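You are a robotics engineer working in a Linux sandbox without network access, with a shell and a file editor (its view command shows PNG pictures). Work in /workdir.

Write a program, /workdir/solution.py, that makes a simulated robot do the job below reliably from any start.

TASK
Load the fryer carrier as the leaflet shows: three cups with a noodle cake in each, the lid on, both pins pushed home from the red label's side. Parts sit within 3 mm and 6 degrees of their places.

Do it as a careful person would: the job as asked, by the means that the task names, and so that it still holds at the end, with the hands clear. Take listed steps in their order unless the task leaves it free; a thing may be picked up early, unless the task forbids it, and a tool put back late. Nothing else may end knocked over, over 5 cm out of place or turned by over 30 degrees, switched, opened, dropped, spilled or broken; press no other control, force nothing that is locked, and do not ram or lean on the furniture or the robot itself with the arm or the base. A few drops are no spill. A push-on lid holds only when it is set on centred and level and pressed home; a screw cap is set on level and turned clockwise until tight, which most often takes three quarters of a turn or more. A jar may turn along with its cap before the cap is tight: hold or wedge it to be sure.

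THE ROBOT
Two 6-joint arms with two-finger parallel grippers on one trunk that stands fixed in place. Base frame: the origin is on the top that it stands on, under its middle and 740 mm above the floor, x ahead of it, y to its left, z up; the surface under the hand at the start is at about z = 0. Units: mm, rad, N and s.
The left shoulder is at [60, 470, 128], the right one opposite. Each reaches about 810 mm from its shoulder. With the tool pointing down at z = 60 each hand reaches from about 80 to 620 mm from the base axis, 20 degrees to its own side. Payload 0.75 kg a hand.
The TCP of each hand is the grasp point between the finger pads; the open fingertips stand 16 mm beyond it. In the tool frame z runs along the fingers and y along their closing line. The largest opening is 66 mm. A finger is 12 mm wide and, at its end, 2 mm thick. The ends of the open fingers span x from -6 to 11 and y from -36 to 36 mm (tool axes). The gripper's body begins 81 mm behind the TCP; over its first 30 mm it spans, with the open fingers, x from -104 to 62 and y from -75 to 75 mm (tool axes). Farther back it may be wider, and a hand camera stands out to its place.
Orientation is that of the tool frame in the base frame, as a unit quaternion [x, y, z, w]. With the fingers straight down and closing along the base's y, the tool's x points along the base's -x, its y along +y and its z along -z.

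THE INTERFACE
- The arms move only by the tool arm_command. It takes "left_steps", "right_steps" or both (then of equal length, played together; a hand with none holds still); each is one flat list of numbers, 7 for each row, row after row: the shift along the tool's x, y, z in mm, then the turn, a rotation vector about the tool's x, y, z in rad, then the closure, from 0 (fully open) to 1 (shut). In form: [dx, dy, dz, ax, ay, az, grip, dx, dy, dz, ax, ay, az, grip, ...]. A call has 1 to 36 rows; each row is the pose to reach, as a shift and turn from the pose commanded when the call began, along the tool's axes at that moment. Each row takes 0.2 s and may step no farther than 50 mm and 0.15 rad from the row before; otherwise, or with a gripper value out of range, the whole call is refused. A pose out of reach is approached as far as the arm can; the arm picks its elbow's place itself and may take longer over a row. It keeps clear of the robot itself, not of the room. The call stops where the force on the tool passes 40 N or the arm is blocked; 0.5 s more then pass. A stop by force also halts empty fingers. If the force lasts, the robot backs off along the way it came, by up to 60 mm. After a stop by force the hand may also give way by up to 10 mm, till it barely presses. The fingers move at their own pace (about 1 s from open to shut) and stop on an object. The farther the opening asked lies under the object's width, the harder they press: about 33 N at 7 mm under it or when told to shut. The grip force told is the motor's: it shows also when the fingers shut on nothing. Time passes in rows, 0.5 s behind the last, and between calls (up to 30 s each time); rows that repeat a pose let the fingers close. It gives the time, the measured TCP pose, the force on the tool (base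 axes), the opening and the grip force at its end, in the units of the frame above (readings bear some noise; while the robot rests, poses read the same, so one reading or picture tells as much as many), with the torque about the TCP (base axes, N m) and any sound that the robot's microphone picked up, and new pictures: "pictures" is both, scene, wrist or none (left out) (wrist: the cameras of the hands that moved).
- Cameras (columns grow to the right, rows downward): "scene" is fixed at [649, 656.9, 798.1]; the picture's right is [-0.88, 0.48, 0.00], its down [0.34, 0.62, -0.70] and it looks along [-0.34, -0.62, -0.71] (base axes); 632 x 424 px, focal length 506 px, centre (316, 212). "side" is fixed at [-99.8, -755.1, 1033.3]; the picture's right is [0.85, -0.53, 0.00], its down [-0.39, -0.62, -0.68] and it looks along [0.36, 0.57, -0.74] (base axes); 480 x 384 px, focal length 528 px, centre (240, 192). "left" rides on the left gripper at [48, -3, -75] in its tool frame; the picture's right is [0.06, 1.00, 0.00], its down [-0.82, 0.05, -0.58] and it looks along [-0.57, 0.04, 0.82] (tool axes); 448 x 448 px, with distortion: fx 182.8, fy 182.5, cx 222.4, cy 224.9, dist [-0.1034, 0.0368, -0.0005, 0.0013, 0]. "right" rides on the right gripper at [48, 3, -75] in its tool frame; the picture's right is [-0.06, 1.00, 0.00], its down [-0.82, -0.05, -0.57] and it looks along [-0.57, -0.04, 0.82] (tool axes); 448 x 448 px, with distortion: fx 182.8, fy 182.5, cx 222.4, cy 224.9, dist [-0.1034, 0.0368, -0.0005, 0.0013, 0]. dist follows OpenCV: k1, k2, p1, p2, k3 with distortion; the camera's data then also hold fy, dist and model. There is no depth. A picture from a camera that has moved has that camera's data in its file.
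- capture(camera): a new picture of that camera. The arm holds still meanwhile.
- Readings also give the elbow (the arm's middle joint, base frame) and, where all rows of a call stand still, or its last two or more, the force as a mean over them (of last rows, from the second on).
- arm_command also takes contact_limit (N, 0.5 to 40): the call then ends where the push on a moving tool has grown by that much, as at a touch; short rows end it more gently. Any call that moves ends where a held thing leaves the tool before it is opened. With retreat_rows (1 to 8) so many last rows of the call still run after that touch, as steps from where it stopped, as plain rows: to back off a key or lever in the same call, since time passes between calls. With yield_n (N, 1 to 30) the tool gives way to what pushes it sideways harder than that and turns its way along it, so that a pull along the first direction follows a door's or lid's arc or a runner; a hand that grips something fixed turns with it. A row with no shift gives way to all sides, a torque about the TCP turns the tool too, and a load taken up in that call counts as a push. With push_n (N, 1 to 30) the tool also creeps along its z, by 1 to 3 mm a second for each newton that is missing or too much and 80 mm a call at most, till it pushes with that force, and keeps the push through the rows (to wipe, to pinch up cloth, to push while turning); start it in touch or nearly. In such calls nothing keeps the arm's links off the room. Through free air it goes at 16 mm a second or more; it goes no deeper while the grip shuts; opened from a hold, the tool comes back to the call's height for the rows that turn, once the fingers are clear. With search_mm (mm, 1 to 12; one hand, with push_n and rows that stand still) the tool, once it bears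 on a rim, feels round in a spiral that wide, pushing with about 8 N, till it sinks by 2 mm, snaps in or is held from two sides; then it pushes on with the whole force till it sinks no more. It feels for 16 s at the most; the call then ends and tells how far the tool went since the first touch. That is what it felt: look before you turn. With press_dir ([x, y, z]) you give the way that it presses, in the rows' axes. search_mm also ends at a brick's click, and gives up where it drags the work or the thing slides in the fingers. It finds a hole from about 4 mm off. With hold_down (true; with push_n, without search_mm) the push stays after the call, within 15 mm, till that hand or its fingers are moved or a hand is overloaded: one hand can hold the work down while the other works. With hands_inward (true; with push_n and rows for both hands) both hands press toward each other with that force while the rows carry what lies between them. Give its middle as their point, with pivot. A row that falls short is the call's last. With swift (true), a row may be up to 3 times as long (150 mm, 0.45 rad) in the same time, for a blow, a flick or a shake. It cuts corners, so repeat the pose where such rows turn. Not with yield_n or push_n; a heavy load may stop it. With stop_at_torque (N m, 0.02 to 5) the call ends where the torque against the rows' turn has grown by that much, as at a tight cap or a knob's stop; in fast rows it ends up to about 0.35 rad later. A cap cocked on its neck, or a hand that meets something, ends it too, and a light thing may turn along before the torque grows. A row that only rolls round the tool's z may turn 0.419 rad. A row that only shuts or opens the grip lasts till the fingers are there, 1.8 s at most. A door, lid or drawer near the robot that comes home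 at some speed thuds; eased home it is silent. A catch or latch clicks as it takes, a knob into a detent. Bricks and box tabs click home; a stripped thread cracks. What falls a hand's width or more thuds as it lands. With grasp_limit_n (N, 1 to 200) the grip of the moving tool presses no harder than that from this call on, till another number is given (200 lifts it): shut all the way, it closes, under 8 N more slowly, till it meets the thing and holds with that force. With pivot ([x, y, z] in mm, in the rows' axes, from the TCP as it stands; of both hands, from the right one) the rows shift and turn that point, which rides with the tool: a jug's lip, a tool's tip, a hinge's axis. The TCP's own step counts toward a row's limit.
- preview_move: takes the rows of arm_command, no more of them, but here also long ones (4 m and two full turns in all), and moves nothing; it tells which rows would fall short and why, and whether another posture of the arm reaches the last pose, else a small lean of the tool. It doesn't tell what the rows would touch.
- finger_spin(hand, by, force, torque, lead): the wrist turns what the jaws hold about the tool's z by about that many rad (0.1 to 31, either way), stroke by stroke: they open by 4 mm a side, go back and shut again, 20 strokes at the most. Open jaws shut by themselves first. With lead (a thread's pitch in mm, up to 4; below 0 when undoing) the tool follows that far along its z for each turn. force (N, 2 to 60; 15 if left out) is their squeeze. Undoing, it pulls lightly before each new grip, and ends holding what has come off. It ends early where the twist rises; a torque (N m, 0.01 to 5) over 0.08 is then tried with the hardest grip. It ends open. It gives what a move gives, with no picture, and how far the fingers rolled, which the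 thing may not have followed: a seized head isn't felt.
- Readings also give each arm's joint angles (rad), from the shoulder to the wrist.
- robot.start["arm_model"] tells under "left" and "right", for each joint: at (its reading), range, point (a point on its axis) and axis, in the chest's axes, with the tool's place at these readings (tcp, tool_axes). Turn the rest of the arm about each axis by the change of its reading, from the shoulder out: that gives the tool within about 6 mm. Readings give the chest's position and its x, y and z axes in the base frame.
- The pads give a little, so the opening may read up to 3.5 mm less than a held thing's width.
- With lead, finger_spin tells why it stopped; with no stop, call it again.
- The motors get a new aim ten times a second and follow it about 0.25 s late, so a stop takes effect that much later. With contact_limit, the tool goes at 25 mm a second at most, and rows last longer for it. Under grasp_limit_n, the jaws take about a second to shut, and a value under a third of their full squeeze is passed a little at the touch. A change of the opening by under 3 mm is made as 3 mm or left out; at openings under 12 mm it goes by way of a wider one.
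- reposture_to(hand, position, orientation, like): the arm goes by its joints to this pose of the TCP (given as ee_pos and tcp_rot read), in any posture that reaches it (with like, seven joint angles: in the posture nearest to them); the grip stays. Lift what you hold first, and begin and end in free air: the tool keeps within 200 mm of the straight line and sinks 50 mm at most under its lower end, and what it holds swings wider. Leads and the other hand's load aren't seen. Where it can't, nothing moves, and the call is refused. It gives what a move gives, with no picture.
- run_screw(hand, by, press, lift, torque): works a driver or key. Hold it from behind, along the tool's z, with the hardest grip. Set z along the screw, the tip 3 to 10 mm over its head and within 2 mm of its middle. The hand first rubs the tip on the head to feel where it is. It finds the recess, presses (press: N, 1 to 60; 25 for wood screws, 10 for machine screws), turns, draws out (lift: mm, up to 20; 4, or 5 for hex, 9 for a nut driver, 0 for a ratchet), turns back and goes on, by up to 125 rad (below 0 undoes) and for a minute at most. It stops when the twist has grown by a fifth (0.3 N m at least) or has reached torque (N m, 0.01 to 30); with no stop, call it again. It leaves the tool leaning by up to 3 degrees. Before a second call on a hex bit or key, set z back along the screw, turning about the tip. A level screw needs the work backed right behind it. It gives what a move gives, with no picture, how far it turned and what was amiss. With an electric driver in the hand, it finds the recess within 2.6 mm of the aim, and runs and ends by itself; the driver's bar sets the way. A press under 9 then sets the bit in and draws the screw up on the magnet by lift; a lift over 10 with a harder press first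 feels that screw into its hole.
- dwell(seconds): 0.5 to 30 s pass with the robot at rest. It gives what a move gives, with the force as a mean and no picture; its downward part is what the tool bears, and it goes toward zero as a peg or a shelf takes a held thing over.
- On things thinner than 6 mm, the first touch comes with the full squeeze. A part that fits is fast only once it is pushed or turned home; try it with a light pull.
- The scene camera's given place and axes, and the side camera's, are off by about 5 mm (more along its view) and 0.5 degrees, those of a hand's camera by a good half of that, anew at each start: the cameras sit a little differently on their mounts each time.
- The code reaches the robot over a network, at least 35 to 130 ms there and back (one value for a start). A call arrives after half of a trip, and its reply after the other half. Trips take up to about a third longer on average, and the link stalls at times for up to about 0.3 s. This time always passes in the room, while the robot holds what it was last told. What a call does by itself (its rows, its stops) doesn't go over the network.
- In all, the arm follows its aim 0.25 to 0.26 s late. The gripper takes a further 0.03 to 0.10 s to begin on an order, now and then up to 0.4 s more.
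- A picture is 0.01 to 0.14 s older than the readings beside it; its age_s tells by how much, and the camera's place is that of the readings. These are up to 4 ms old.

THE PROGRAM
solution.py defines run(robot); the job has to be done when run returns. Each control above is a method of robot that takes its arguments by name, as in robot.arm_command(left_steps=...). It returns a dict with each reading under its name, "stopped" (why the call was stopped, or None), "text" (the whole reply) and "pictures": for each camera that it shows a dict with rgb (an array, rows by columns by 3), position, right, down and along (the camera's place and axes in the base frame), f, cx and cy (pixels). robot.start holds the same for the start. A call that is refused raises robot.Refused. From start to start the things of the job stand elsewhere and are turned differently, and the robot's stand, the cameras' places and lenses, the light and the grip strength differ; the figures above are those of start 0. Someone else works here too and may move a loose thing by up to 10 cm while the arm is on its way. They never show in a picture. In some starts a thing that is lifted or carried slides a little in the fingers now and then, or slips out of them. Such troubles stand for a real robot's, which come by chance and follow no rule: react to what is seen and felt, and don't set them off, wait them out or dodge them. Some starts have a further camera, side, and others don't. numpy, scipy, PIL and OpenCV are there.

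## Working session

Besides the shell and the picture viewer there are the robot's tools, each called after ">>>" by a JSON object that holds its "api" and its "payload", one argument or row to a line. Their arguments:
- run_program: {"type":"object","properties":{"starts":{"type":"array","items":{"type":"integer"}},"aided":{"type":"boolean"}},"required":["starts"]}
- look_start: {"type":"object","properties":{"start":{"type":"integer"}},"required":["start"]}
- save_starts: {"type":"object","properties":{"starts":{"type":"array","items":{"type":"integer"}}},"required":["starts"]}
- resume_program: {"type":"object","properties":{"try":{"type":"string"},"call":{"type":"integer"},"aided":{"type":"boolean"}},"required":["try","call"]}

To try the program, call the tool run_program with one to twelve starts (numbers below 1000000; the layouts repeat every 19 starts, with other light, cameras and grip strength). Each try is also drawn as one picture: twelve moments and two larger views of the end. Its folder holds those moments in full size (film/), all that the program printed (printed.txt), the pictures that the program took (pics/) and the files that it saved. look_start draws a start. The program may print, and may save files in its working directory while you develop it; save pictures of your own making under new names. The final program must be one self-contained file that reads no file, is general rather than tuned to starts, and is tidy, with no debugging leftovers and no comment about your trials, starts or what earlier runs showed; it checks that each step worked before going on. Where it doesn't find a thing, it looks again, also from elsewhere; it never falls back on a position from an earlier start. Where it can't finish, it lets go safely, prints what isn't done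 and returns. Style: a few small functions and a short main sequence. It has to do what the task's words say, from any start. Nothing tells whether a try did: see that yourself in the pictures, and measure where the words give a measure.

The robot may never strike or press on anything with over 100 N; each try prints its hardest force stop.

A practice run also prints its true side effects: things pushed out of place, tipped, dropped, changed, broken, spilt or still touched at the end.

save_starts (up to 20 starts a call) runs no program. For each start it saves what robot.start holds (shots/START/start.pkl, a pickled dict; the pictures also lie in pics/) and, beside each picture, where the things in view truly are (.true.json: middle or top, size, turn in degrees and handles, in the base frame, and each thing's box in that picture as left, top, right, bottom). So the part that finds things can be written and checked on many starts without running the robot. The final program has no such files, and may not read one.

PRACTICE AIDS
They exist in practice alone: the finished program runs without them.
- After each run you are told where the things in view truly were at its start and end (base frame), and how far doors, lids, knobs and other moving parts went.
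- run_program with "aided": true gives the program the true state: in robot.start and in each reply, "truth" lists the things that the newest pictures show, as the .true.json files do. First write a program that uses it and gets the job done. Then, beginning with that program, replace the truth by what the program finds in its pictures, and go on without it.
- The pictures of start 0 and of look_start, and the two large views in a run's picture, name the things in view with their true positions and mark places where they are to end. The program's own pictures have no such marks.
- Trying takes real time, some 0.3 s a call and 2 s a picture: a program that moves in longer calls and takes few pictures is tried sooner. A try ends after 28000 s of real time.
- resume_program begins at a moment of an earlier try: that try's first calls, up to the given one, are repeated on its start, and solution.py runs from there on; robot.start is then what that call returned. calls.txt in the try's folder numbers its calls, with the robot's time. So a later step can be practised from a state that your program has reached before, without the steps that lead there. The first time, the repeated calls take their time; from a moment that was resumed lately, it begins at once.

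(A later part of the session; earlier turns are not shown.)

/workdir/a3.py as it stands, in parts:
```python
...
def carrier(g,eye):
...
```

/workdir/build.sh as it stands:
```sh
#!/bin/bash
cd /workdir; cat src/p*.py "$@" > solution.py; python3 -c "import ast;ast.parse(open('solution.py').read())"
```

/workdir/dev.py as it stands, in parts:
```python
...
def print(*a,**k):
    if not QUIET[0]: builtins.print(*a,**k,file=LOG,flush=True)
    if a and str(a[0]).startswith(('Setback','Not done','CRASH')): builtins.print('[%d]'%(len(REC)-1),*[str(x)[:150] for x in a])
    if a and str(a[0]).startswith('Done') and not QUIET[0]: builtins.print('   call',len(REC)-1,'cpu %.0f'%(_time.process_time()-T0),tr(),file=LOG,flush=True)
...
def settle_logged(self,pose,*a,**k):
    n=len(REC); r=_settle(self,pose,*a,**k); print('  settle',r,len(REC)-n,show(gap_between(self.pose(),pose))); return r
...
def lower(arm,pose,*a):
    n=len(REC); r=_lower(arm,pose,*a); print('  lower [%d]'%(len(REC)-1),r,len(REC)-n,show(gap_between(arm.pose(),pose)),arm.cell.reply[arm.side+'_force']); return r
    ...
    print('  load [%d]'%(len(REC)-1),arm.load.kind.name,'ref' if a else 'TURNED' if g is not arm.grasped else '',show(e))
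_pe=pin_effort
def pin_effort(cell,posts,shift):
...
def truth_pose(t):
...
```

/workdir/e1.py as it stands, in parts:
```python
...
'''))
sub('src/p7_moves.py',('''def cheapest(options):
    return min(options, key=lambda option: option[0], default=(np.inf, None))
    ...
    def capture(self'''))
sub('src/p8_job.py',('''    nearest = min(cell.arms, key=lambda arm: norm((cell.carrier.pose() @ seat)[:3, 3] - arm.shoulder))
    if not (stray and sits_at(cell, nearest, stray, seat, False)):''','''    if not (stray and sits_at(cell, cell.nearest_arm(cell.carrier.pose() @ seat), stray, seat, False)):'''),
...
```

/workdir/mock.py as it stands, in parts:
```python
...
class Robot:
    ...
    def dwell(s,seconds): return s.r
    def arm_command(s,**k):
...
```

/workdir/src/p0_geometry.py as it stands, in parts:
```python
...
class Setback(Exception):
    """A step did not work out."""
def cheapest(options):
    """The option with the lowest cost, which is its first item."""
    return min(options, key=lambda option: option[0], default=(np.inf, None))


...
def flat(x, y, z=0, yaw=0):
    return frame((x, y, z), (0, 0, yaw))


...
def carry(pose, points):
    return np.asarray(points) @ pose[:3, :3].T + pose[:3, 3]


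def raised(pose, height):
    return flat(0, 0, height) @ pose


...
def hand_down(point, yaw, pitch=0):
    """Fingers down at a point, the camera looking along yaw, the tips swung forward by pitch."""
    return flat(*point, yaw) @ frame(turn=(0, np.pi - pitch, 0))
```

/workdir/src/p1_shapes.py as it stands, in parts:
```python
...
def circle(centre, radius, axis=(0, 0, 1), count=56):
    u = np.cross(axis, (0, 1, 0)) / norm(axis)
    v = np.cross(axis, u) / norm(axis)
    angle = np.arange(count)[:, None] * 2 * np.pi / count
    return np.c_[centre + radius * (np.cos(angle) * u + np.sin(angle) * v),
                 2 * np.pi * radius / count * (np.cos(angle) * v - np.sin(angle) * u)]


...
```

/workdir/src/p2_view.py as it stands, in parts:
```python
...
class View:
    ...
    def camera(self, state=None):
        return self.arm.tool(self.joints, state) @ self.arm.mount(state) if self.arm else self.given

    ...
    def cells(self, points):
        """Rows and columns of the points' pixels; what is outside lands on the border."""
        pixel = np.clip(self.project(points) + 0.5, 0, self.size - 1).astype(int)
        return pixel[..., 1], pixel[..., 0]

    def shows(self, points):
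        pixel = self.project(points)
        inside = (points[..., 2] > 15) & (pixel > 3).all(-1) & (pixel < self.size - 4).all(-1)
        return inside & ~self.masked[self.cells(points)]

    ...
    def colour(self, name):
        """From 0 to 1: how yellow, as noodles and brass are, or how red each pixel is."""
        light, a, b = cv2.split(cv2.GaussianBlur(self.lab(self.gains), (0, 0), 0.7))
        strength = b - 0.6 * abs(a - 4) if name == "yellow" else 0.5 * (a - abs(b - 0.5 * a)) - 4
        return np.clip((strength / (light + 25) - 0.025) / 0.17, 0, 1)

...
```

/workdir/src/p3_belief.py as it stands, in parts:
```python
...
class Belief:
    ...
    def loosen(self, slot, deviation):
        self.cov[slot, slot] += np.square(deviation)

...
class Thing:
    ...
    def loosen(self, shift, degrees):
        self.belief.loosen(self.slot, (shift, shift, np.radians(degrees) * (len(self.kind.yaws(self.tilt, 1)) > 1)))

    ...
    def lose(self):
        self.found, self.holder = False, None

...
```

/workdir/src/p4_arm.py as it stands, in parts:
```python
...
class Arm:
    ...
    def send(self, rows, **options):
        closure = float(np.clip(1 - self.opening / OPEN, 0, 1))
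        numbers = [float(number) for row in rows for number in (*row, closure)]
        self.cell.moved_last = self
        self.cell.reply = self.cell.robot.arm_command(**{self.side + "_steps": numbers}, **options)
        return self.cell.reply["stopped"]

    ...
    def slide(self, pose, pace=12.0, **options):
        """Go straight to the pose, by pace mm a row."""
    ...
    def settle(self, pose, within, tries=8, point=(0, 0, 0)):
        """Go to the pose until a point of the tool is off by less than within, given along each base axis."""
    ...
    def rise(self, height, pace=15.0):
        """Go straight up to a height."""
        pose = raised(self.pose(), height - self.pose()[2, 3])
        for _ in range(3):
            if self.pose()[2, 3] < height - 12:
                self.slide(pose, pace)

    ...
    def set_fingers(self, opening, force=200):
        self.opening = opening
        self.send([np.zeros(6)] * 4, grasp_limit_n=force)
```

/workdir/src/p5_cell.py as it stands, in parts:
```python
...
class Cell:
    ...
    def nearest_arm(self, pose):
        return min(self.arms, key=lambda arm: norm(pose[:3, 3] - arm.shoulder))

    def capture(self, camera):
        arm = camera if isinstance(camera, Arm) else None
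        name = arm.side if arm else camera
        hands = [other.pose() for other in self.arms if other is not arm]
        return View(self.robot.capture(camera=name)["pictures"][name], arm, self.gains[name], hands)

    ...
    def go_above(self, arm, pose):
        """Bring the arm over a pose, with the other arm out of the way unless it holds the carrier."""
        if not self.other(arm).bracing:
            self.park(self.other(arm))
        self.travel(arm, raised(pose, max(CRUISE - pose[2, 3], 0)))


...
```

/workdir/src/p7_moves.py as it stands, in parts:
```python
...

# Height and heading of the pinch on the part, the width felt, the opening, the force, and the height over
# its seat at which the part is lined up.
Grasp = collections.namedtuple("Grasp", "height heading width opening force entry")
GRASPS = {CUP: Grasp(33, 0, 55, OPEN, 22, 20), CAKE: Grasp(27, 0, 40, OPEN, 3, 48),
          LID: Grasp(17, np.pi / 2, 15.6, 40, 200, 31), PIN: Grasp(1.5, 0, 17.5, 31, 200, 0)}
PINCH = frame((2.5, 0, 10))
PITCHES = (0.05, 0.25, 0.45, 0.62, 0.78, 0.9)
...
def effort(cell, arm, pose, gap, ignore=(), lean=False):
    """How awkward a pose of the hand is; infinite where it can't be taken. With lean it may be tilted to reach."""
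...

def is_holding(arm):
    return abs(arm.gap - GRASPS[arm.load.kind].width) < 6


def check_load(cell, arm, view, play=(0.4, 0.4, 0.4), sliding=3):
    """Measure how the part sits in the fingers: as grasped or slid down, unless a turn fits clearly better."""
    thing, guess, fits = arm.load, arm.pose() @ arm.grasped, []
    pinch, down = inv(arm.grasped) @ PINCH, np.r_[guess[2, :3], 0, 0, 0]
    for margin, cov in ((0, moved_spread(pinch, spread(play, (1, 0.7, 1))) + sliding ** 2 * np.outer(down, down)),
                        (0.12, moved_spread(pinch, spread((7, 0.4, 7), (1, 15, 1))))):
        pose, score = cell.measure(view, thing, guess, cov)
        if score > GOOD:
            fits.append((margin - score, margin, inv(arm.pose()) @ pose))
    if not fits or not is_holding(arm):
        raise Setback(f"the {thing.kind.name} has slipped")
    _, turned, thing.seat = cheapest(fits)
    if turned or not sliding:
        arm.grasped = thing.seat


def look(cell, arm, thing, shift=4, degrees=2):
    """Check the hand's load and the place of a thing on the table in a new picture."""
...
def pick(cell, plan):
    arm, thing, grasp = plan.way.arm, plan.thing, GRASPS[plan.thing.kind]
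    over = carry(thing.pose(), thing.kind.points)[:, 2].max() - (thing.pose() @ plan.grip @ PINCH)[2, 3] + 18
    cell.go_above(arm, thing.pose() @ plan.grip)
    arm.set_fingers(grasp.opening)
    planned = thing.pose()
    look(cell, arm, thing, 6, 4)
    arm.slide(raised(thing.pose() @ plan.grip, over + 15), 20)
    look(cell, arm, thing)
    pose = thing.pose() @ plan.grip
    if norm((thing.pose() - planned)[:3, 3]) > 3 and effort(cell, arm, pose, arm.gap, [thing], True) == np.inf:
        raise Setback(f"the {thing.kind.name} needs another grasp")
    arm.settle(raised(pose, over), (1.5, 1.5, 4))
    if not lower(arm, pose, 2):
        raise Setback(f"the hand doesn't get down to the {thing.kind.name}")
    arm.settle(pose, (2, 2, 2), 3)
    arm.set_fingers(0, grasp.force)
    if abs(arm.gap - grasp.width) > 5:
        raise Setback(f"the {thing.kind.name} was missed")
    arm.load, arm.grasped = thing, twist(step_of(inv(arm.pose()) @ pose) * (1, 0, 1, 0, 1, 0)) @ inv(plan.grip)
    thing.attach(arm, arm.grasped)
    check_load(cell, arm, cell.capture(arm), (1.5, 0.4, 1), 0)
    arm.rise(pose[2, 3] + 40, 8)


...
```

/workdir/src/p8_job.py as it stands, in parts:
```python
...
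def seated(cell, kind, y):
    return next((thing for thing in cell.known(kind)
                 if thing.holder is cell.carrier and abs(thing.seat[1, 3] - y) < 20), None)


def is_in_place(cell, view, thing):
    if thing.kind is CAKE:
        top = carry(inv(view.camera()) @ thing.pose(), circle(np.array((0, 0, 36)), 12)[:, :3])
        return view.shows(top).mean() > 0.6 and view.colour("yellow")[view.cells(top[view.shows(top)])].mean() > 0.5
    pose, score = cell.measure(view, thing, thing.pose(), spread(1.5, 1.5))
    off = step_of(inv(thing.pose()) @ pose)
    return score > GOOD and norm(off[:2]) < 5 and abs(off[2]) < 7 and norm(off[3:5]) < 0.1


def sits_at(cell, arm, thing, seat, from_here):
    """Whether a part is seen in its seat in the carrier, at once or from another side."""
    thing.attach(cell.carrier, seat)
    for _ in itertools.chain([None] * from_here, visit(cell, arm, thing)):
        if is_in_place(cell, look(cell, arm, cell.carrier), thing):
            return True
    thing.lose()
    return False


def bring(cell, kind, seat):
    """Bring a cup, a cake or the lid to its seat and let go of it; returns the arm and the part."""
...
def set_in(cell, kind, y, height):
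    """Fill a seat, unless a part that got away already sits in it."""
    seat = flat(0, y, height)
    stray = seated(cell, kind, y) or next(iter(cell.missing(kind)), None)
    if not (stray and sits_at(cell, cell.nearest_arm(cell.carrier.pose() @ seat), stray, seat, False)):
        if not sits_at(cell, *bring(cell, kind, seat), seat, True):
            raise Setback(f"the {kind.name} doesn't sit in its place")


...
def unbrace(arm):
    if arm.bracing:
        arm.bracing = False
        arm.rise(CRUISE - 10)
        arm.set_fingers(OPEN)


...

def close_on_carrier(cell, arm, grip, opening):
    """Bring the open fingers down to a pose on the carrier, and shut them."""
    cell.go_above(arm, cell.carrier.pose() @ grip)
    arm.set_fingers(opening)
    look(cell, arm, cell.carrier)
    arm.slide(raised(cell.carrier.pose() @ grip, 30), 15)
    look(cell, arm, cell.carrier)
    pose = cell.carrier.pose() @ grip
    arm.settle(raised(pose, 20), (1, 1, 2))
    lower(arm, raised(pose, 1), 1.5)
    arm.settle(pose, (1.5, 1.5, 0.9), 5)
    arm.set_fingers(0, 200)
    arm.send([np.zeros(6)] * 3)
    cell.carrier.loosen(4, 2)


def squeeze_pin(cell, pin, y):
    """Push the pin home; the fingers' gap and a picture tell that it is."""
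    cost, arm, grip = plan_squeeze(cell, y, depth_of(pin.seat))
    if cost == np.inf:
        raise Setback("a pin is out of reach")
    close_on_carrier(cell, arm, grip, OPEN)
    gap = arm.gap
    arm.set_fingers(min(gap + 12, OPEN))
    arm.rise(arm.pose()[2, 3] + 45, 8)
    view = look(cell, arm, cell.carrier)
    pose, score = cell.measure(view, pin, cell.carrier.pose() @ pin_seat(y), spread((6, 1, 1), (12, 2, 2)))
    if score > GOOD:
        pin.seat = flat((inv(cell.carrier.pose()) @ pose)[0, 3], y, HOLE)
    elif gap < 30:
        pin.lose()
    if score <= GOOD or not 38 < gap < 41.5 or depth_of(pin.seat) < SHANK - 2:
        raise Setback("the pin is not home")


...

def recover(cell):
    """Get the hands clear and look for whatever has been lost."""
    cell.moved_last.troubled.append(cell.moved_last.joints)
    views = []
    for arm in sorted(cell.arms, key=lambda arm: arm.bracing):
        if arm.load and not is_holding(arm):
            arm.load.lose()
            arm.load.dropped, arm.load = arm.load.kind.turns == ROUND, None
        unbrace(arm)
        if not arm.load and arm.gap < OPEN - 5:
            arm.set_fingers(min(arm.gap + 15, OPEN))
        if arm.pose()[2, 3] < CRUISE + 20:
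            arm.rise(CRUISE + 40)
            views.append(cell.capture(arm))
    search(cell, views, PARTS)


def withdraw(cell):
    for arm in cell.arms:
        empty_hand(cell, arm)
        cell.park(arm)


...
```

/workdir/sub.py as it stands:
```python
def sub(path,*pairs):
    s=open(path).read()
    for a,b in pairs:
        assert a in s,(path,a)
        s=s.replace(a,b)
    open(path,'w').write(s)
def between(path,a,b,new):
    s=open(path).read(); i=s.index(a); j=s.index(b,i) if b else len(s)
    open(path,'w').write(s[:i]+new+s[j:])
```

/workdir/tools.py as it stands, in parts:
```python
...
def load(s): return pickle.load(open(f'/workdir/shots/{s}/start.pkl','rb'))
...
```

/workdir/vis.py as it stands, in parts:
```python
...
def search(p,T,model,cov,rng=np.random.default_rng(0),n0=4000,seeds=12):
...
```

>>> {"api": "resume_program", "payload": {
  "try": "017_start86",
  "call": 208
}}

```text
start 86: the program ran to its end; ended at 437 s after 51 calls; force stops 0; side effects: carrier cake broken; picture: runs/020_start86/film.png
truly, at the start (base frame, mm): fryer carrier middle [350.0, 48.0, 43.0], turned -88.0 degrees; perforated steel cup middle [425.0, 314.0, 23.0], turned -74.0 degrees; small noodle cake middle [246.0, -173.0, 22.0], turned -97.0 degrees; perforated steel cup middle [539.0, 281.0, 23.0], turned 0.0 degrees; small noodle cake middle [302.0, -255.0, 22.0], turned -57.0 degrees; perforated steel cup middle [331.0, 247.0, 23.0], turned -12.0 degrees; small noodle cake middle [375.0, -189.0, 22.0], turned -17.0 degrees; carrier lid middle [242.0, 452.0, 16.0], turned 47.0 degrees; brass locking pin middle [195.0, 228.0, 9.0], turned 100.0 degrees; brass locking pin middle [171.0, 84.0, 9.0], turned 137.0 degrees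; white cake dish middle [306.0, -218.0, 8.0], turned -97.0 degrees; leaflet middle [598.0, -235.0, 133.0], turned -87.0 degrees
truly, at the end (base frame, mm): fryer carrier middle [350.0, 48.0, 43.0], turned -88.0 degrees; perforated steel cup middle [275.0, 44.0, 31.0], turned -119.0 degrees; small noodle cake middle [277.0, -26.0, 61.0], turned -49.0 degrees; perforated steel cup middle [277.0, -23.0, 31.0], turned -47.0 degrees; small noodle cake middle [303.0, -255.0, 22.0], turned -56.0 degrees; perforated steel cup middle [273.0, 113.0, 31.0], turned 19.0 degrees; small noodle cake middle [276.0, 42.0, 30.0], turned -8.0 degrees; carrier lid middle [242.0, 452.0, 16.0], turned 47.0 degrees; brass locking pin middle [195.0, 228.0, 9.0], turned 100.0 degrees; brass locking pin middle [171.0, 84.0, 9.0], turned 137.0 degrees; white cake dish middle [306.0, -218.0, 8.0], turned -97.0 degrees; leaflet middle [598.0, -235.0, 133.0], turned -87.0 degrees
ask 50.0 {}: 376.4 49.6/0.0  49.6/0.1  49.6/0.2
ask 46.0 {}: 379.9 45.6/0.1  45.6/0.1  45.6/0.0
ask 43.0 {}: 383.8 42.9/1.2  42.9/0.8  42.9/0.4
ask 40.0 {}: 387.6 39.5/2.3  39.5/1.9  39.5/2.2
ask 37.0 {}: 391.4 37.0/0.9  37.0/0.5  37.0/0.7
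ask 50.0 {}: 394.7 49.9/0.2  49.9/0.1  49.9/0.1
ask 44.5 {}: 397.9 44.0/0.0  44.0/0.1  44.0/0.1
ask 41.5 {}: 401.4 41.0/0.1  41.0/0.1  41.0/0.1
ask 38.5 {}: 404.9 38.2/0.5  38.2/0.5  38.2/0.3
ask 66.0 {}: 408.3 65.9/0.0  65.9/0.1  65.9/0.0
ask 39.0 {}: 411.8 39.0/0.1  39.0/0.7  39.0/0.4
ask 66.0 {}: 415.2 65.9/0.1  65.9/0.0  65.9/0.0
ask 39.0 {'grasp_limit_n': 3}: 419.6 39.2/0.6  39.2/0.1  39.2/0.0
ask 66.0 {'grasp_limit_n': 3}: 423.0 65.9/0.0  65.9/0.1  65.9/0.0
ask 48.0 {'grasp_limit_n': 5}: 427.0 48.0/0.1  48.0/0.0  48.0/0.2
ask 39.0 {'grasp_limit_n': 5}: 431.0 38.2/0.4  38.2/0.5  38.2/0.5
ask 66.0 {'grasp_limit_n': 5}: 434.4 65.9/0.0  65.9/0.0  65.9/0.1
```

```bash
cd /workdir && cat > solution.py <<'E'
def run(robot):
    def g(o,n=1,**k):
        r=robot.arm_command(right_steps=[0,0,0,0,0,0,1-o/66]*n,**k)
        s='ask %.1f %s: %.1f %.1f/%.1f'%(o,k,r['time_s'],r['right_finger_gap'],r['right_finger_force'])
        for _ in range(3 if o<47 else 0):
            r=robot.dwell(seconds=0.5); s+='  %.1f/%.1f'%(r['right_finger_gap'],r['right_finger_force'])
        if o<47: print(s)
    for _ in range(4):
        g(0,4,grasp_limit_n=1); g(66,2)
    for _ in range(3):
        g(41,4,grasp_limit_n=2); g(66,2)
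    for _ in range(3):
        g(50,2); g(41,4,grasp_limit_n=2)
    r=robot.capture(camera='right'); print([k for k in r])
E
```

```text
(no output)
```

>>> {"api": "resume_program", "payload": {
  "try": "017_start86",
  "call": 208
}}

```text
start 86: the program ran to its end; ended at 451 s after 51 calls; force stops 0; side effects: carrier cake broken; carrier cake is still touched; picture: runs/021_start86/film.png
truly, at the start (base frame, mm): fryer carrier middle [350.0, 48.0, 43.0], turned -88.0 degrees; perforated steel cup middle [425.0, 314.0, 23.0], turned -74.0 degrees; small noodle cake middle [246.0, -173.0, 22.0], turned -97.0 degrees; perforated steel cup middle [539.0, 281.0, 23.0], turned 0.0 degrees; small noodle cake middle [302.0, -255.0, 22.0], turned -57.0 degrees; perforated steel cup middle [331.0, 247.0, 23.0], turned -12.0 degrees; small noodle cake middle [375.0, -189.0, 22.0], turned -17.0 degrees; carrier lid middle [242.0, 452.0, 16.0], turned 47.0 degrees; brass locking pin middle [195.0, 228.0, 9.0], turned 100.0 degrees; brass locking pin middle [171.0, 84.0, 9.0], turned 137.0 degrees; white cake dish middle [306.0, -218.0, 8.0], turned -97.0 degrees; leaflet middle [598.0, -235.0, 133.0], turned -87.0 degrees
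truly, at the end (base frame, mm): fryer carrier middle [350.0, 48.0, 43.0], turned -88.0 degrees; perforated steel cup middle [275.0, 44.0, 31.0], turned -119.0 degrees; small noodle cake middle [277.0, -26.0, 61.0], turned -49.0 degrees; perforated steel cup middle [277.0, -23.0, 31.0], turned -47.0 degrees; small noodle cake middle [305.0, -256.0, 22.0], turned -57.0 degrees; perforated steel cup middle [273.0, 113.0, 31.0], turned 19.0 degrees; small noodle cake middle [276.0, 42.0, 30.0], turned -8.0 degrees; carrier lid middle [242.0, 452.0, 16.0], turned 47.0 degrees; brass locking pin middle [195.0, 228.0, 9.0], turned 100.0 degrees; brass locking pin middle [171.0, 84.0, 9.0], turned 137.0 degrees; white cake dish middle [306.0, -218.0, 8.0], turned -97.0 degrees; leaflet middle [598.0, -235.0, 133.0], turned -87.0 degrees
ask 0.0 {'grasp_limit_n': 1}: 378.7 38.2/6.6  35.4/9.8  34.9/3.4  35.4/3.8
ask 0.0 {'grasp_limit_n': 1}: 387.1 36.5/2.5  36.5/2.3  36.5/2.6  36.5/2.5
ask 0.0 {'grasp_limit_n': 1}: 395.2 40.6/0.9  40.6/0.7  38.6/2.1  38.6/1.3
ask 0.0 {'grasp_limit_n': 1}: 403.4 35.4/7.5  34.4/4.1  35.0/3.5  35.2/3.6
ask 41.0 {'grasp_limit_n': 2}: 411.4 41.0/0.2  41.0/0.8  41.0/0.8  41.0/0.4
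ask 41.0 {'grasp_limit_n': 2}: 419.5 40.8/0.5  40.6/0.5  40.6/0.6  40.6/0.3
ask 41.0 {'grasp_limit_n': 2}: 426.8 39.4/1.1  39.4/1.1  39.4/0.9  39.4/1.4
ask 41.0 {'grasp_limit_n': 2}: 435.1 40.6/0.4  40.8/0.8  40.8/0.8  40.8/0.3
ask 41.0 {'grasp_limit_n': 2}: 441.6 41.0/0.7  41.0/0.7  41.0/0.7  41.0/0.9
ask 41.0 {'grasp_limit_n': 2}: 447.9 41.3/1.0  41.3/0.5  41.3/1.0  41.3/0.9
['stopped', 'text', 'taken', 'pictures']
```

```bash
cd /workdir && cat > solution.py <<'E'
def run(robot):
    def g(o,n=1,**k):
        r=robot.arm_command(right_steps=[0,0,0,0,0,0,1-o/66]*n,**k)
        s='%.1f/%.1f'%(r['right_finger_gap'],r['right_finger_force'])
        if o<47:
            r=robot.arm_command(right_steps=[0,0,0,0,0,0,1-o/66]*3); s+='>%.1f/%.1f'%(r['right_finger_gap'],r['right_finger_force'])
            print(s,end='  ')
    for _ in range(10):
        g(48,2); g(40.5,4)
    print()
    for _ in range(10):
        g(48,2); g(40.5,4,grasp_limit_n=4)
    print(); g(66,2,grasp_limit_n=200)
E
```

```text
(no output)
```

>>> {"api": "resume_program", "payload": {
  "try": "017_start86",
  "call": 208
}}

```text
start 86: the program ran to its end; ended at 462 s after 61 calls; force stops 0; side effects: none; picture: runs/022_start86/film.png
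truly, at the start (base frame, mm): fryer carrier middle [350.0, 48.0, 43.0], turned -88.0 degrees; perforated steel cup middle [425.0, 314.0, 23.0], turned -74.0 degrees; small noodle cake middle [246.0, -173.0, 22.0], turned -97.0 degrees; perforated steel cup middle [539.0, 281.0, 23.0], turned 0.0 degrees; small noodle cake middle [302.0, -255.0, 22.0], turned -57.0 degrees; perforated steel cup middle [331.0, 247.0, 23.0], turned -12.0 degrees; small noodle cake middle [375.0, -189.0, 22.0], turned -17.0 degrees; carrier lid middle [242.0, 452.0, 16.0], turned 47.0 degrees; brass locking pin middle [195.0, 228.0, 9.0], turned 100.0 degrees; brass locking pin middle [171.0, 84.0, 9.0], turned 137.0 degrees; white cake dish middle [306.0, -218.0, 8.0], turned -97.0 degrees; leaflet middle [598.0, -235.0, 133.0], turned -87.0 degrees
truly, at the end (base frame, mm): fryer carrier middle [350.0, 48.0, 43.0], turned -88.0 degrees; perforated steel cup middle [275.0, 44.0, 31.0], turned -119.0 degrees; small noodle cake middle [277.0, -26.0, 61.0], turned -49.0 degrees; perforated steel cup middle [277.0, -23.0, 31.0], turned -47.0 degrees; small noodle cake middle [302.0, -250.0, 22.0], turned -57.0 degrees; perforated steel cup middle [273.0, 113.0, 31.0], turned 19.0 degrees; small noodle cake middle [276.0, 42.0, 30.0], turned -8.0 degrees; carrier lid middle [242.0, 452.0, 16.0], turned 47.0 degrees; brass locking pin middle [195.0, 228.0, 9.0], turned 100.0 degrees; brass locking pin middle [171.0, 84.0, 9.0], turned 137.0 degrees; white cake dish middle [306.0, -218.0, 8.0], turned -97.0 degrees; leaflet middle [598.0, -235.0, 133.0], turned -87.0 degrees
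39.4/2.6>39.4/2.5  40.8/1.3>40.8/1.4  39.0/2.3>39.0/2.3  40.6/1.6>40.6/2.1  39.8/1.8>39.8/1.7  39.8/1.5>39.8/2.3  40.2/2.0>40.2/2.4  40.6/1.5>40.6/1.4  41.3/1.2>40.8/8.5  40.3/0.3>40.3/0.7  
39.8/1.4>39.8/0.4  39.8/0.9>39.8/1.1  39.8/1.0>39.8/1.1  40.8/0.0>40.3/0.9  39.8/1.0>39.8/1.2  39.8/0.9>39.8/0.9  39.8/1.3>39.8/0.6  40.0/1.2>40.0/1.3  41.1/0.2>40.5/0.6  40.6/0.7>40.6/0.5
```

```bash
cd /workdir && ./build.sh dev.py && cat > cs.py <<'E'
import glob,re,pickle,numpy as np,sys
np.set_printoptions(precision=1,suppress=True,linewidth=200)
for d in sorted(glob.glob('runs/01[467]*')):
    L=open(d+'/log.txt').read().split('\n'); M,C,_=pickle.load(open(d+'/moves.pkl','rb'))
    ref=last=None
    for i,l in enumerate(L):
        if l.startswith('PICK') and 'cake' in l: pitch=re.search(r'pitch (\S+)',l).group(1)
        m=re.match(r'\s+load \[(\d+)\] cake (\w*) \[(.*?)\]',l)
        if m:
            v=np.array(m.group(3).split(),float)
            if m.group(2)=='ref': ref=v
            else: last=v; call=int(m.group(1))
        if l.startswith('Done: cake') and ref is not None:
            T=re.findall(r'(\w+)\((-?\d+),(-?\d+),(-?\d+)\|',L[i+1]); cam=C[call]
            P=lambda n:np.array([t[1:] for t in T if t[0]==n],float)
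            tip=cam[:3,3]+100*cam[:3,2]
            ck=P('cake'); ck=ck[np.argmin(np.linalg.norm(ck[:,:2]-tip[:2],axis=1))]; cu=P('cup'); cu=cu[np.argmin(np.linalg.norm(cu[:,:2]-ck[:2],axis=1))]
            y=cam[:2,0]/np.linalg.norm(cam[:2,0]); x=np.array([-y[1],y[0]])
            e=(ck-cu)[:2]
            print(d[5:],pitch,'ref',ref,'last',last,'end off tool x,y',np.array([e@x,e@y]),ck[2])
E
python3 cs.py
```

```text
Traceback (most recent call last):
  File "/workdir/cs.py", line 4, in <module>
    L=open(d+'/log.txt').read().split('\n'); M,C,_=pickle.load(open(d+'/moves.pkl','rb'))
                                                               ~~~~^^^^^^^^^^^^^^^^^^^^^
FileNotFoundError: [Errno 2] No such file or directory: 'runs/014_start57/moves.pkl'
```

```bash
cd /workdir && sed -i "s#^for d in sorted(glob.glob('runs/01\[467\]\*')):#for d in [x[:-10] for x in sorted(glob.glob('runs/'+sys.argv[1]+'/moves.pkl'))]:#" cs.py && python3 cs.py '01[67]*'
```

```text
016_start76 0.05 ref [-0.7 -0.  -0.2] last [-0.1 -0.  -1. ] end off tool x,y [0.1 2. ] 30.0
016_start76 0.45 ref [-0.3  0.  -0.1] last [-0.3  0.  -0.7] end off tool x,y [1.1 1.9] 30.0
016_start76 0.62 ref [-0.4 -0.  -0.1] last [-0.1 -0.  -0.2] end off tool x,y [-2.2 -0.3] 30.0
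016_start77 0.45 ref [-0.5 -0.  -0.1] last [-0.3 -0.  -0.6] end off tool x,y [0.3 2. ] 30.0
016_start77 0.90 ref [-1.3 -0.1 -0.2] last [-0.3 -0.1 -0.2] end off tool x,y [ 1.3 -1.5] 30.0
016_start77 0.05 ref [-0.7 -0.  -0.1] last [ 0.1 -0.   1. ] end off tool x,y [0.1 2. ] 30.0
016_start78 0.78 ref [-1.2  0.  -0.3] last [0.2 0.  0.2] end off tool x,y [0. 0.] 30.0
016_start78 0.90 ref [-0.7 -0.  -0.1] last [-0.1  0.  -0.1] end off tool x,y [2.  0.9] 30.0
016_start78 0.45 ref [-0.7  0.  -0.1] last [-0.5 -0.  -0.9] end off tool x,y [-0.9  0.5] 30.0
016_start79 0.05 ref [-0.7 -0.  -0.1] last [0.1 0.  1.1] end off tool x,y [ 0.8 -2.1] 30.0
016_start79 0.45 ref [-0.6  0.  -0.1] last [ 1.3 -0.   2.5] end off tool x,y [0.9 2.1] 30.0
016_start79 0.62 ref [-0.8  0.  -0.1] last [-0.7 -0.  -1.4] end off tool x,y [ 3.8 -1.5] 63.0
016_start81 0.05 ref [-0.5  0.  -0.1] last [-0.1  0.  -1. ] end off tool x,y [-1.4  0. ] 30.0
016_start81 0.25 ref [-0.5  0.  -0.1] last [-0.1  0.  -0.3] end off tool x,y [-0.  -1.4] 30.0
016_start81 0.45 ref [-0.6  0.  -0.1] last [-0.5  0.  -0.9] end off tool x,y [0.5 0.9] 30.0
016_start82 0.62 ref [-0.6 -0.  -0.1] last [-0.7  0.1 -1. ] end off tool x,y [1.4 0. ] 30.0
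016_start82 0.62 ref [-1.3 -0.  -0.2] last [ 0.5 -0.   0.7] end off tool x,y [-0.3 -2.2] 30.0
016_start82 0.45 ref [-0.9 -0.  -0.2] last [-0.4 -0.  -0.9] end off tool x,y [-0.9  1.8] 30.0
016_start83 0.25 ref [-1.  -0.  -0.2] last [-0.1  0.  -0.3] end off tool x,y [-0.3 -2.2] 30.0
016_start83 0.45 ref [-1.3 -0.  -0.3] last [-0.4 -0.  -0.9] end off tool x,y [1.7 2.5] 30.0
016_start83 0.78 ref [-2.1  0.  -0.4] last [-1.3  0.  -1.3] end off tool x,y [-1.6  1.6] 30.0
017_start78 0.78 ref [-1.   0.  -0.2] last [-0.4  0.  -0.4] end off tool x,y [ 2.4 -1.8] 30.0
017_start78 0.90 ref [-0.9 -0.  -0.2] last [-0.8  0.  -0.6] end off tool x,y [-1.2 -1.6] 30.0
017_start78 0.45 ref [-0.5 -0.  -0.1] last [-0.5 -0.  -1. ] end off tool x,y [-1.8  0.9] 30.0
017_start80 0.05 ref [0.4 0.  0.1] last [-0.   0.  -0.1] end off tool x,y [2.1 0.9] 30.0
017_start80 0.25 ref [-0.6  0.  -0.1] last [-0.2  0.  -0.8] end off tool x,y [ 0.6 -2.2] 30.0
017_start80 0.62 ref [-0.9  0.  -0.2] last [-0.4  0.  -0.6] end off tool x,y [-0.9  0.3] 30.0
017_start84 0.05 ref [-1.1 -0.  -0.2] last [-0.1 -0.  -1.5] end off tool x,y [ 1.4 -0.1] 30.0
017_start84 0.45 ref [-0.6 -0.  -0.1] last [-0.1 -0.  -0.1] end off tool x,y [0.3 2.2] 30.0
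017_start84 0.62 ref [-1.5  0.  -0.2] last [ 0.4 -0.   0.6] end off tool x,y [0.3 2.2] 30.0
017_start85 0.45 ref [-0.6 -0.  -0.1] last [-0.2  0.  -0.5] end off tool x,y [-0.5 -0.9] 30.0
017_start85 0.45 ref [-1.2  0.  -0.2] last [-0.   0.1 -0. ] end off tool x,y [1.4 0.2] 30.0
017_start85 0.62 ref [-1.7  0.  -0.3] last [0.9 0.  1.3] end off tool x,y [-0.3 -2.8] 30.0
017_start86 0.05 ref [-1.   0.  -0.2] last [-0.1  0.  -1.3] end off tool x,y [ 3.  -0.1] 61.0
017_start86 0.25 ref [-1.3  0.  -0.2] last [ 0.3 -0.   1.1] end off tool x,y [ 0.6 -2.1] 30.0
017_start86 0.45 ref [-2.2  0.  -0.4] last [-0.2 -0.  -0.3] end off tool x,y [-0.3  1.4] 30.0
017_start87 0.25 ref [-1.2 -0.  -0.2] last [-0.2 -0.  -0.9] end off tool x,y [-1.8  1.4] 30.0
017_start87 0.45 ref [-1.3 -0.  -0.2] last [-0.5 -0.  -1. ] end off tool x,y [-1.4 -1.8] 30.0
017_start87 0.78 ref [-0.2 -0.  -0. ] last [-0.2 -0.  -0.2] end off tool x,y [ 0.  -2.2] 30.0
017_start88 0.05 ref [-1.4 -0.  -0.3] last [-0.1  0.  -1.6] end off tool x,y [-0.  1.] 30.0
017_start88 0.45 ref [-0.9  0.  -0.2] last [-0.3  0.  -0.7] end off tool x,y [-0.7  2.1] 30.0
017_start88 0.62 ref [-1.7  0.  -0.3] last [ 0. -0.  0.] end off tool x,y [0.1 2.2] 30.0
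017_start89 0.45 ref [-1.   0.  -0.2] last [-0.6  0.  -1.1] end off tool x,y [-2.4 -2.1] 30.0
017_start89 0.78 ref [-0.1 -0.  -0. ] last [-0.3  0.  -0.3] end off tool x,y [ 0.4 -1.4] 30.0
017_start89 0.05 ref [-0.5  0.  -0.1] last [-0.   0.  -0.2] end off tool x,y [ 0.8 -0.6] 30.0
```

```bash
cd /workdir && python3 - <<'E'
from sub import *
sub('src/p7_moves.py',
('''# Height and heading of the pinch on the part, the width felt, the opening, the force, and the height over
# its seat at which the part is lined up.
Grasp = collections.namedtuple("Grasp", "height heading width opening force entry")
GRASPS = {CUP: Grasp(33, 0, 55, OPEN, 22, 20), CAKE: Grasp(27, 0, 40, OPEN, 3, 48),
          LID: Grasp(17, np.pi / 2, 15.6, 40, 200, 31), PIN: Grasp(1.5, 0, 17.5, 31, 200, 0)}''',
'''# Height and heading of the pinch on the part, the width felt, the openings asked for around it and on it,
# the force limit, and the height over its seat at which the part is lined up.
Grasp = collections.namedtuple("Grasp", "height heading width opening closing force entry")
GRASPS = {CUP: Grasp(33, 0, 55, OPEN, 0, 22, 20), CAKE: Grasp(27, 0, 40, OPEN, 40, 4, 46),
          LID: Grasp(17, np.pi / 2, 15.6, 40, 0, 200, 31), PIN: Grasp(1.5, 0, 17.5, 31, 0, 200, 0)}'''),
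('''def is_holding(arm):
    return abs(arm.gap - GRASPS[arm.load.kind].width) < 6
''','''def yellow_share(view, cake, height=CAKE_HEIGHT, radius=12):
    """How yellow the view is along a ring round the cake's axis."""
    ring = carry(inv(view.camera()) @ cake.pose(), circle(np.array((0, 0, height)), radius)[:, :3])
    shown = view.shows(ring)
    return view.colour("yellow")[view.cells(ring[shown])].mean() if shown.mean() > 0.5 else 0


def is_holding(arm, view):
    """The gap tells, but not of a cake: the fingers are not shut on it, which would crush it."""
    if arm.load.kind is CAKE:
        return yellow_share(view, arm.load) > 0.5
    return abs(arm.gap - GRASPS[arm.load.kind].width) < 6
'''),
('not is_holding(arm):','not is_holding(arm, view):'),
('arm.set_fingers(0, grasp.force)','arm.set_fingers(grasp.closing, grasp.force)'))
sub('src/p8_job.py',
('''        top = carry(inv(view.camera()) @ thing.pose(), circle(np.array((0, 0, 36)), 12)[:, :3])
        return view.shows(top).mean() > 0.6 and view.colour("yellow")[view.cells(top[view.shows(top)])].mean() > 0.5
''','''        return yellow_share(view, thing) > 0.5
'''),
('''    """Whether a part is seen in its seat in the carrier, at once or from another side."""''',
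'''    """The view, taken at once or from another side, that shows a part at its seat in the carrier, or None."""'''),
('''        if is_in_place(cell, look(cell, arm, cell.carrier), thing):
            return True
    thing.lose()
    return False
''','''        if is_in_place(cell, view := look(cell, arm, cell.carrier), thing):
            return view
    thing.lose()
    return None


def close_on_carrier(cell, arm, grip, opening, closing=0, force=200):
    """Bring the open fingers down to a pose on the carrier, and close them."""
    cell.go_above(arm, cell.carrier.pose() @ grip)
    arm.set_fingers(opening)
    look(cell, arm, cell.carrier)
    arm.slide(raised(cell.carrier.pose() @ grip, 30), 15)
    look(cell, arm, cell.carrier)
    pose = cell.carrier.pose() @ grip
    arm.settle(raised(pose, 20), (1, 1, 2))
    lower(arm, raised(pose, 1), 1.5)
    arm.settle(pose, (1.5, 1.5, 0.9), 5)
    arm.set_fingers(closing, force)
    arm.send([np.zeros(6)] * 3)
    cell.carrier.loosen(4, 2)


def coax_in(cell, cake, view):
    """While a cake is seen caught on its cup's rim, centre it between the fingers from one side after another."""
    headings = [0, np.pi / 2, np.pi / 4, 3 * np.pi / 4]
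    while yellow_share(view, cake, RIM - cake.seat[2, 3], 30) > 0.2:
        if not headings:
            raise Setback("the cake is caught on the rim")
        over_rim = flat(0, cake.seat[1, 3], RIM + 10, headings.pop())
        grips = [over_rim @ hand_down((0, 0, 0), heading + aside, pitch) @ inv(PINCH)
                 for heading in (0, np.pi) for aside in (0, -0.3, 0.3) for pitch in PITCHES]
        cost, arm, grip = cheapest((effort(cell, arm, cell.carrier.pose() @ grip, OPEN), arm, grip)
                                   for arm in cell.arms for grip in grips)
        if cost < np.inf:
            close_on_carrier(cell, arm, grip, OPEN, 45, GRASPS[CAKE].force)
            arm.set_fingers(OPEN)
            arm.rise(arm.pose()[2, 3] + 65)
            view = look(cell, arm, cell.carrier)
'''),
('''    if not (stray and sits_at(cell, cell.nearest_arm(cell.carrier.pose() @ seat), stray, seat, False)):
        if not sits_at(cell, *bring(cell, kind, seat), seat, True):
            raise Setback(f"the {kind.name} doesn't sit in its place")
''','''    view = stray and sits_at(cell, cell.nearest_arm(cell.carrier.pose() @ seat), stray, seat, False)
    view = view or sits_at(cell, *bring(cell, kind, seat), seat, True)
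    if not view:
        raise Setback(f"the {kind.name} doesn't sit in its place")
    if kind is CAKE:
        coax_in(cell, seated(cell, CAKE, y), view)
'''))
s=open('src/p8_job.py').read(); i=s.rindex('def close_on_carrier'); j=s.index('def squeeze_pin'); open('src/p8_job.py','w').write(s[:i]+s[j:])
between('src/p8_job.py','def recover(cell):','def withdraw(cell):','''def clear_hand(cell, arm):
    """Lift the hand clear, letting go of anything but a load that it holds well."""
    unbrace(arm)
    for height, wider in ((0, 15), (CRUISE + 40, OPEN)):
        arm.rise(height)
        if arm.load and not is_holding(arm, cell.capture(arm)):
            arm.load.lose()
            arm.load.dropped, arm.load = arm.load.kind.turns == ROUND, None
        if not arm.load and arm.gap < OPEN - 5:
            arm.set_fingers(min(arm.gap + wider, OPEN))


def recover(cell):
    """Get the hands clear and look for whatever has been lost."""
    cell.moved_last.troubled.append(cell.moved_last.joints)
    for arm in sorted(cell.arms, key=lambda arm: arm.bracing):
        clear_hand(cell, arm)
    search(cell, [cell.capture(arm) for arm in cell.arms], PARTS)


''')
sub('dev.py',('''_pe=pin_effort''','''_ys=yellow_share
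def yellow_share(view,cake,*a):
    r=_ys(view,cake,*a); print('  yellow',len(a),'%.2f'%r); return r
def entry_truth(arm,tag):
    if not (arm.load and arm.load.kind in (CAKE,CUP) and TRUTH[0]): return
    cell=arm.cell; cell.robot.capture(camera=arm.side); p=carry(arm.load.pose(),(0,0,18 if arm.load.kind is CAKE else 23)); C=cell.carrier.pose()
    near=lambda w:min([t for t in TRUTH[0] if w in t['name']],key=lambda t:norm((t['centre']-p)[:2]),default=None)
    y=min(WELLS,key=lambda y:norm((carry(C,(0,y,0))-p)[:2])); me=near('noodle' if arm.load.kind is CAKE else 'cup')
    if not me or not near('fryer') or not near('cup'): return
    well=carry(truth_pose(near('fryer'))[1],(0,y,0)); tgt=np.array(near('cup')['centre']) if arm.load.kind is CAKE else well
    ty=arm.pose()[:2,1]; ty/=norm(ty); M=np.array([[-ty[1],ty[0]],ty])
    print('  ENTRY',tag,arm.load.kind.name,arm.side,'%.2f'%np.arccos(-arm.pose()[2,2]),*['%.1f'%v for v in (*M@(p-carry(C,(0,y,0)))[:2],*M@(me['centre']-tgt)[:2],*M@(tgt-well)[:2],me['centre'][2]-p[2],me['tilt'])])
def settle_entry(self,pose,*a,**k):
    r=settle_logged(self,pose,*a,**k)
    if a[1:]==(10,): entry_truth(self,'a')
    return r
Arm.settle=settle_entry
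_pe=pin_effort'''))
E
./build.sh dev.py && timeout 550 python3 mock.py 0 0; cp solution.py /tmp/sol_dev.py; cat > solution.py <<'E'
def run(robot):
    def g(o,n=1,**k):
        r=robot.arm_command(right_steps=[0,0,0,0,0,0,1-o/66]*n,**k)
        s='%.1f/%.1f'%(r['right_finger_gap'],r['right_finger_force'])
        if o<47:
            r=robot.arm_command(right_steps=[0,0,0,0,0,0,1-o/66]*3); s+='>%.1f/%.1f'%(r['right_finger_gap'],r['right_finger_force'])
            print(s,end='  ')
    for _ in range(24):
        g(40,4,grasp_limit_n=4); g(66,2,grasp_limit_n=200)
E
```

```text
[199] Setback: the cake is caught on the rim
[251] Setback: the cake is caught on the rim
[303] Setback: the cake is caught on the rim
[355] Setback: the cake is caught on the rim
[405] Setback: the cake is caught on the rim
[454] Setback: the cake is caught on the rim
[506] Setback: the cake is caught on the rim
[509] Not done: cake 1, cake 2, cake 3, lid, pin 1, pin 2
0 calls 510 18s FAIL 
```

>>> {"api": "resume_program", "payload": {
  "try": "017_start86",
  "call": 208
}}

```text
start 86: the program ran to its end; ended at 509 s after 72 calls; force stops 0; side effects: carrier cake broken; picture: runs/023_start86/film.png
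truly, at the start (base frame, mm): fryer carrier middle [350.0, 48.0, 43.0], turned -88.0 degrees; perforated steel cup middle [425.0, 314.0, 23.0], turned -74.0 degrees; small noodle cake middle [246.0, -173.0, 22.0], turned -97.0 degrees; perforated steel cup middle [539.0, 281.0, 23.0], turned 0.0 degrees; small noodle cake middle [302.0, -255.0, 22.0], turned -57.0 degrees; perforated steel cup middle [331.0, 247.0, 23.0], turned -12.0 degrees; small noodle cake middle [375.0, -189.0, 22.0], turned -17.0 degrees; carrier lid middle [242.0, 452.0, 16.0], turned 47.0 degrees; brass locking pin middle [195.0, 228.0, 9.0], turned 100.0 degrees; brass locking pin middle [171.0, 84.0, 9.0], turned 137.0 degrees; white cake dish middle [306.0, -218.0, 8.0], turned -97.0 degrees; leaflet middle [598.0, -235.0, 133.0], turned -87.0 degrees
truly, at the end (base frame, mm): fryer carrier middle [350.0, 48.0, 43.0], turned -88.0 degrees; perforated steel cup middle [275.0, 44.0, 31.0], turned -119.0 degrees; small noodle cake middle [277.0, -26.0, 61.0], turned -49.0 degrees; perforated steel cup middle [277.0, -23.0, 31.0], turned -47.0 degrees; small noodle cake middle [303.0, -255.0, 22.0], turned -55.0 degrees; perforated steel cup middle [273.0, 113.0, 31.0], turned 19.0 degrees; small noodle cake middle [276.0, 42.0, 30.0], turned -8.0 degrees; carrier lid middle [242.0, 452.0, 16.0], turned 47.0 degrees; brass locking pin middle [195.0, 228.0, 9.0], turned 100.0 degrees; brass locking pin middle [171.0, 84.0, 9.0], turned 137.0 degrees; white cake dish middle [306.0, -218.0, 8.0], turned -97.0 degrees; leaflet middle [598.0, -235.0, 133.0], turned -87.0 degrees
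40.5/2.0>40.3/2.2  38.6/2.5>38.6/3.3  40.3/2.0>40.3/2.0  39.8/0.1>40.2/0.9  39.4/1.2>39.4/1.1  39.4/0.0>39.4/0.9  39.4/1.4>39.4/1.5  39.4/0.9>39.4/0.8  39.8/0.7>39.8/0.4  39.2/0.6>39.2/0.8  39.4/0.8>39.5/0.9  39.4/1.0>39.4/1.8  39.4/1.0>39.4/1.0  39.4/0.5>39.4/1.2  39.4/1.0>39.4/0.7  39.8/0.3>39.8/0.8  39.4/0.8>39.4/1.4  39.4/1.5>39.4/1.1  39.4/1.1>39.4/0.8  39.4/0.4>39.4/0.8  39.4/1.3>39.4/1.1  39.5/1.4>39.5/0.8  39.4/1.4>39.4/1.4  39.4/0.8>39.4/1.0
```

```bash
cd /workdir && cat > solution.py <<'E'
def run(robot):
    def g(o,n=1,**k):
        r=robot.arm_command(right_steps=[0,0,0,0,0,0,1-o/66]*n,**k)
        s='%.1f'%(r['right_finger_gap'])
        if o<47:
            r=robot.arm_command(right_steps=[0,0,-.3,0,0,0,1-o/66]*3+[0,0,0,0,0,0,1-o/66]*3); s+='>%.1f/%.1f'%(r['right_finger_gap'],r['right_finger_force'])
            print(s,end=' ')
    for _ in range(50):
        g(42,4,grasp_limit_n=4); g(66,2,grasp_limit_n=200)
E
```

```text
(no output)
```

>>> {"api": "resume_program", "payload": {
  "try": "017_start86",
  "call": 208
}}

```text
start 86: the program ran to its end; ended at 676 s after 150 calls; force stops 0; side effects: none; picture: runs/024_start86/film.png
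truly, at the start (base frame, mm): fryer carrier middle [350.0, 48.0, 43.0], turned -88.0 degrees; perforated steel cup middle [425.0, 314.0, 23.0], turned -74.0 degrees; small noodle cake middle [246.0, -173.0, 22.0], turned -97.0 degrees; perforated steel cup middle [539.0, 281.0, 23.0], turned 0.0 degrees; small noodle cake middle [302.0, -255.0, 22.0], turned -57.0 degrees; perforated steel cup middle [331.0, 247.0, 23.0], turned -12.0 degrees; small noodle cake middle [375.0, -189.0, 22.0], turned -17.0 degrees; carrier lid middle [242.0, 452.0, 16.0], turned 47.0 degrees; brass locking pin middle [195.0, 228.0, 9.0], turned 100.0 degrees; brass locking pin middle [171.0, 84.0, 9.0], turned 137.0 degrees; white cake dish middle [306.0, -218.0, 8.0], turned -97.0 degrees; leaflet middle [598.0, -235.0, 133.0], turned -87.0 degrees
truly, at the end (base frame, mm): fryer carrier middle [350.0, 48.0, 43.0], turned -88.0 degrees; perforated steel cup middle [275.0, 44.0, 31.0], turned -119.0 degrees; small noodle cake middle [277.0, -26.0, 61.0], turned -49.0 degrees; perforated steel cup middle [277.0, -23.0, 31.0], turned -47.0 degrees; small noodle cake middle [307.0, -249.0, 22.0], turned -56.0 degrees; perforated steel cup middle [273.0, 113.0, 31.0], turned 19.0 degrees; small noodle cake middle [276.0, 42.0, 30.0], turned -8.0 degrees; carrier lid middle [242.0, 452.0, 16.0], turned 47.0 degrees; brass locking pin middle [195.0, 228.0, 9.0], turned 100.0 degrees; brass locking pin middle [171.0, 84.0, 9.0], turned 137.0 degrees; white cake dish middle [306.0, -218.0, 8.0], turned -97.0 degrees; leaflet middle [598.0, -235.0, 133.0], turned -87.0 degrees
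41.6>41.6/1.4 42.2>42.2/1.0 42.4>42.2/0.9 41.9>42.1/1.4 42.2>42.2/1.4 42.2>42.2/0.9 42.2>42.2/0.8 42.2>42.4/1.3 42.2>42.2/0.5 42.2>42.2/0.8 42.2>42.2/0.5 41.4>41.4/0.2 41.8>41.8/1.5 41.9>41.9/1.1 42.1>42.2/0.7 42.2>42.2/0.3 42.2>42.2/0.8 42.1>41.9/1.0 42.1>42.1/0.3 42.2>42.2/1.0 42.1>42.1/0.5 41.9>41.9/0.9 42.1>42.1/0.4 40.2>42.4/0.8 42.1>41.9/0.4 42.2>42.1/1.0 42.1>42.1/0.5 41.8>41.9/0.5 41.3>41.3/0.9 42.2>42.2/0.5 42.2>42.2/0.5 42.2>42.2/0.4 42.2>42.2/0.6 42.2>42.2/0.8 42.2>42.2/0.5 42.1>42.1/0.2 41.8>41.9/1.0 42.1>42.1/0.6 42.1>42.1/0.3 43.2>42.4/1.2 42.1>42.1/1.1 42.1>42.1/0.7 41.9>41.9/0.8 42.1>42.1/0.3 41.9>41.8/0.3 41.9>41.9/0.7 42.2>42.1/0.6 41.3>41.3/0.4 41.9>41.9/0.2 42.1>42.1/0.7
```

>>> {"api": "save_starts", "payload": {
  "starts": [86]
}}

```text
shots/86: start.pkl, pics/000_scene.true.json, pics/000_right.true.json, pics/000_left.true.json, pics/000_side.true.json
```

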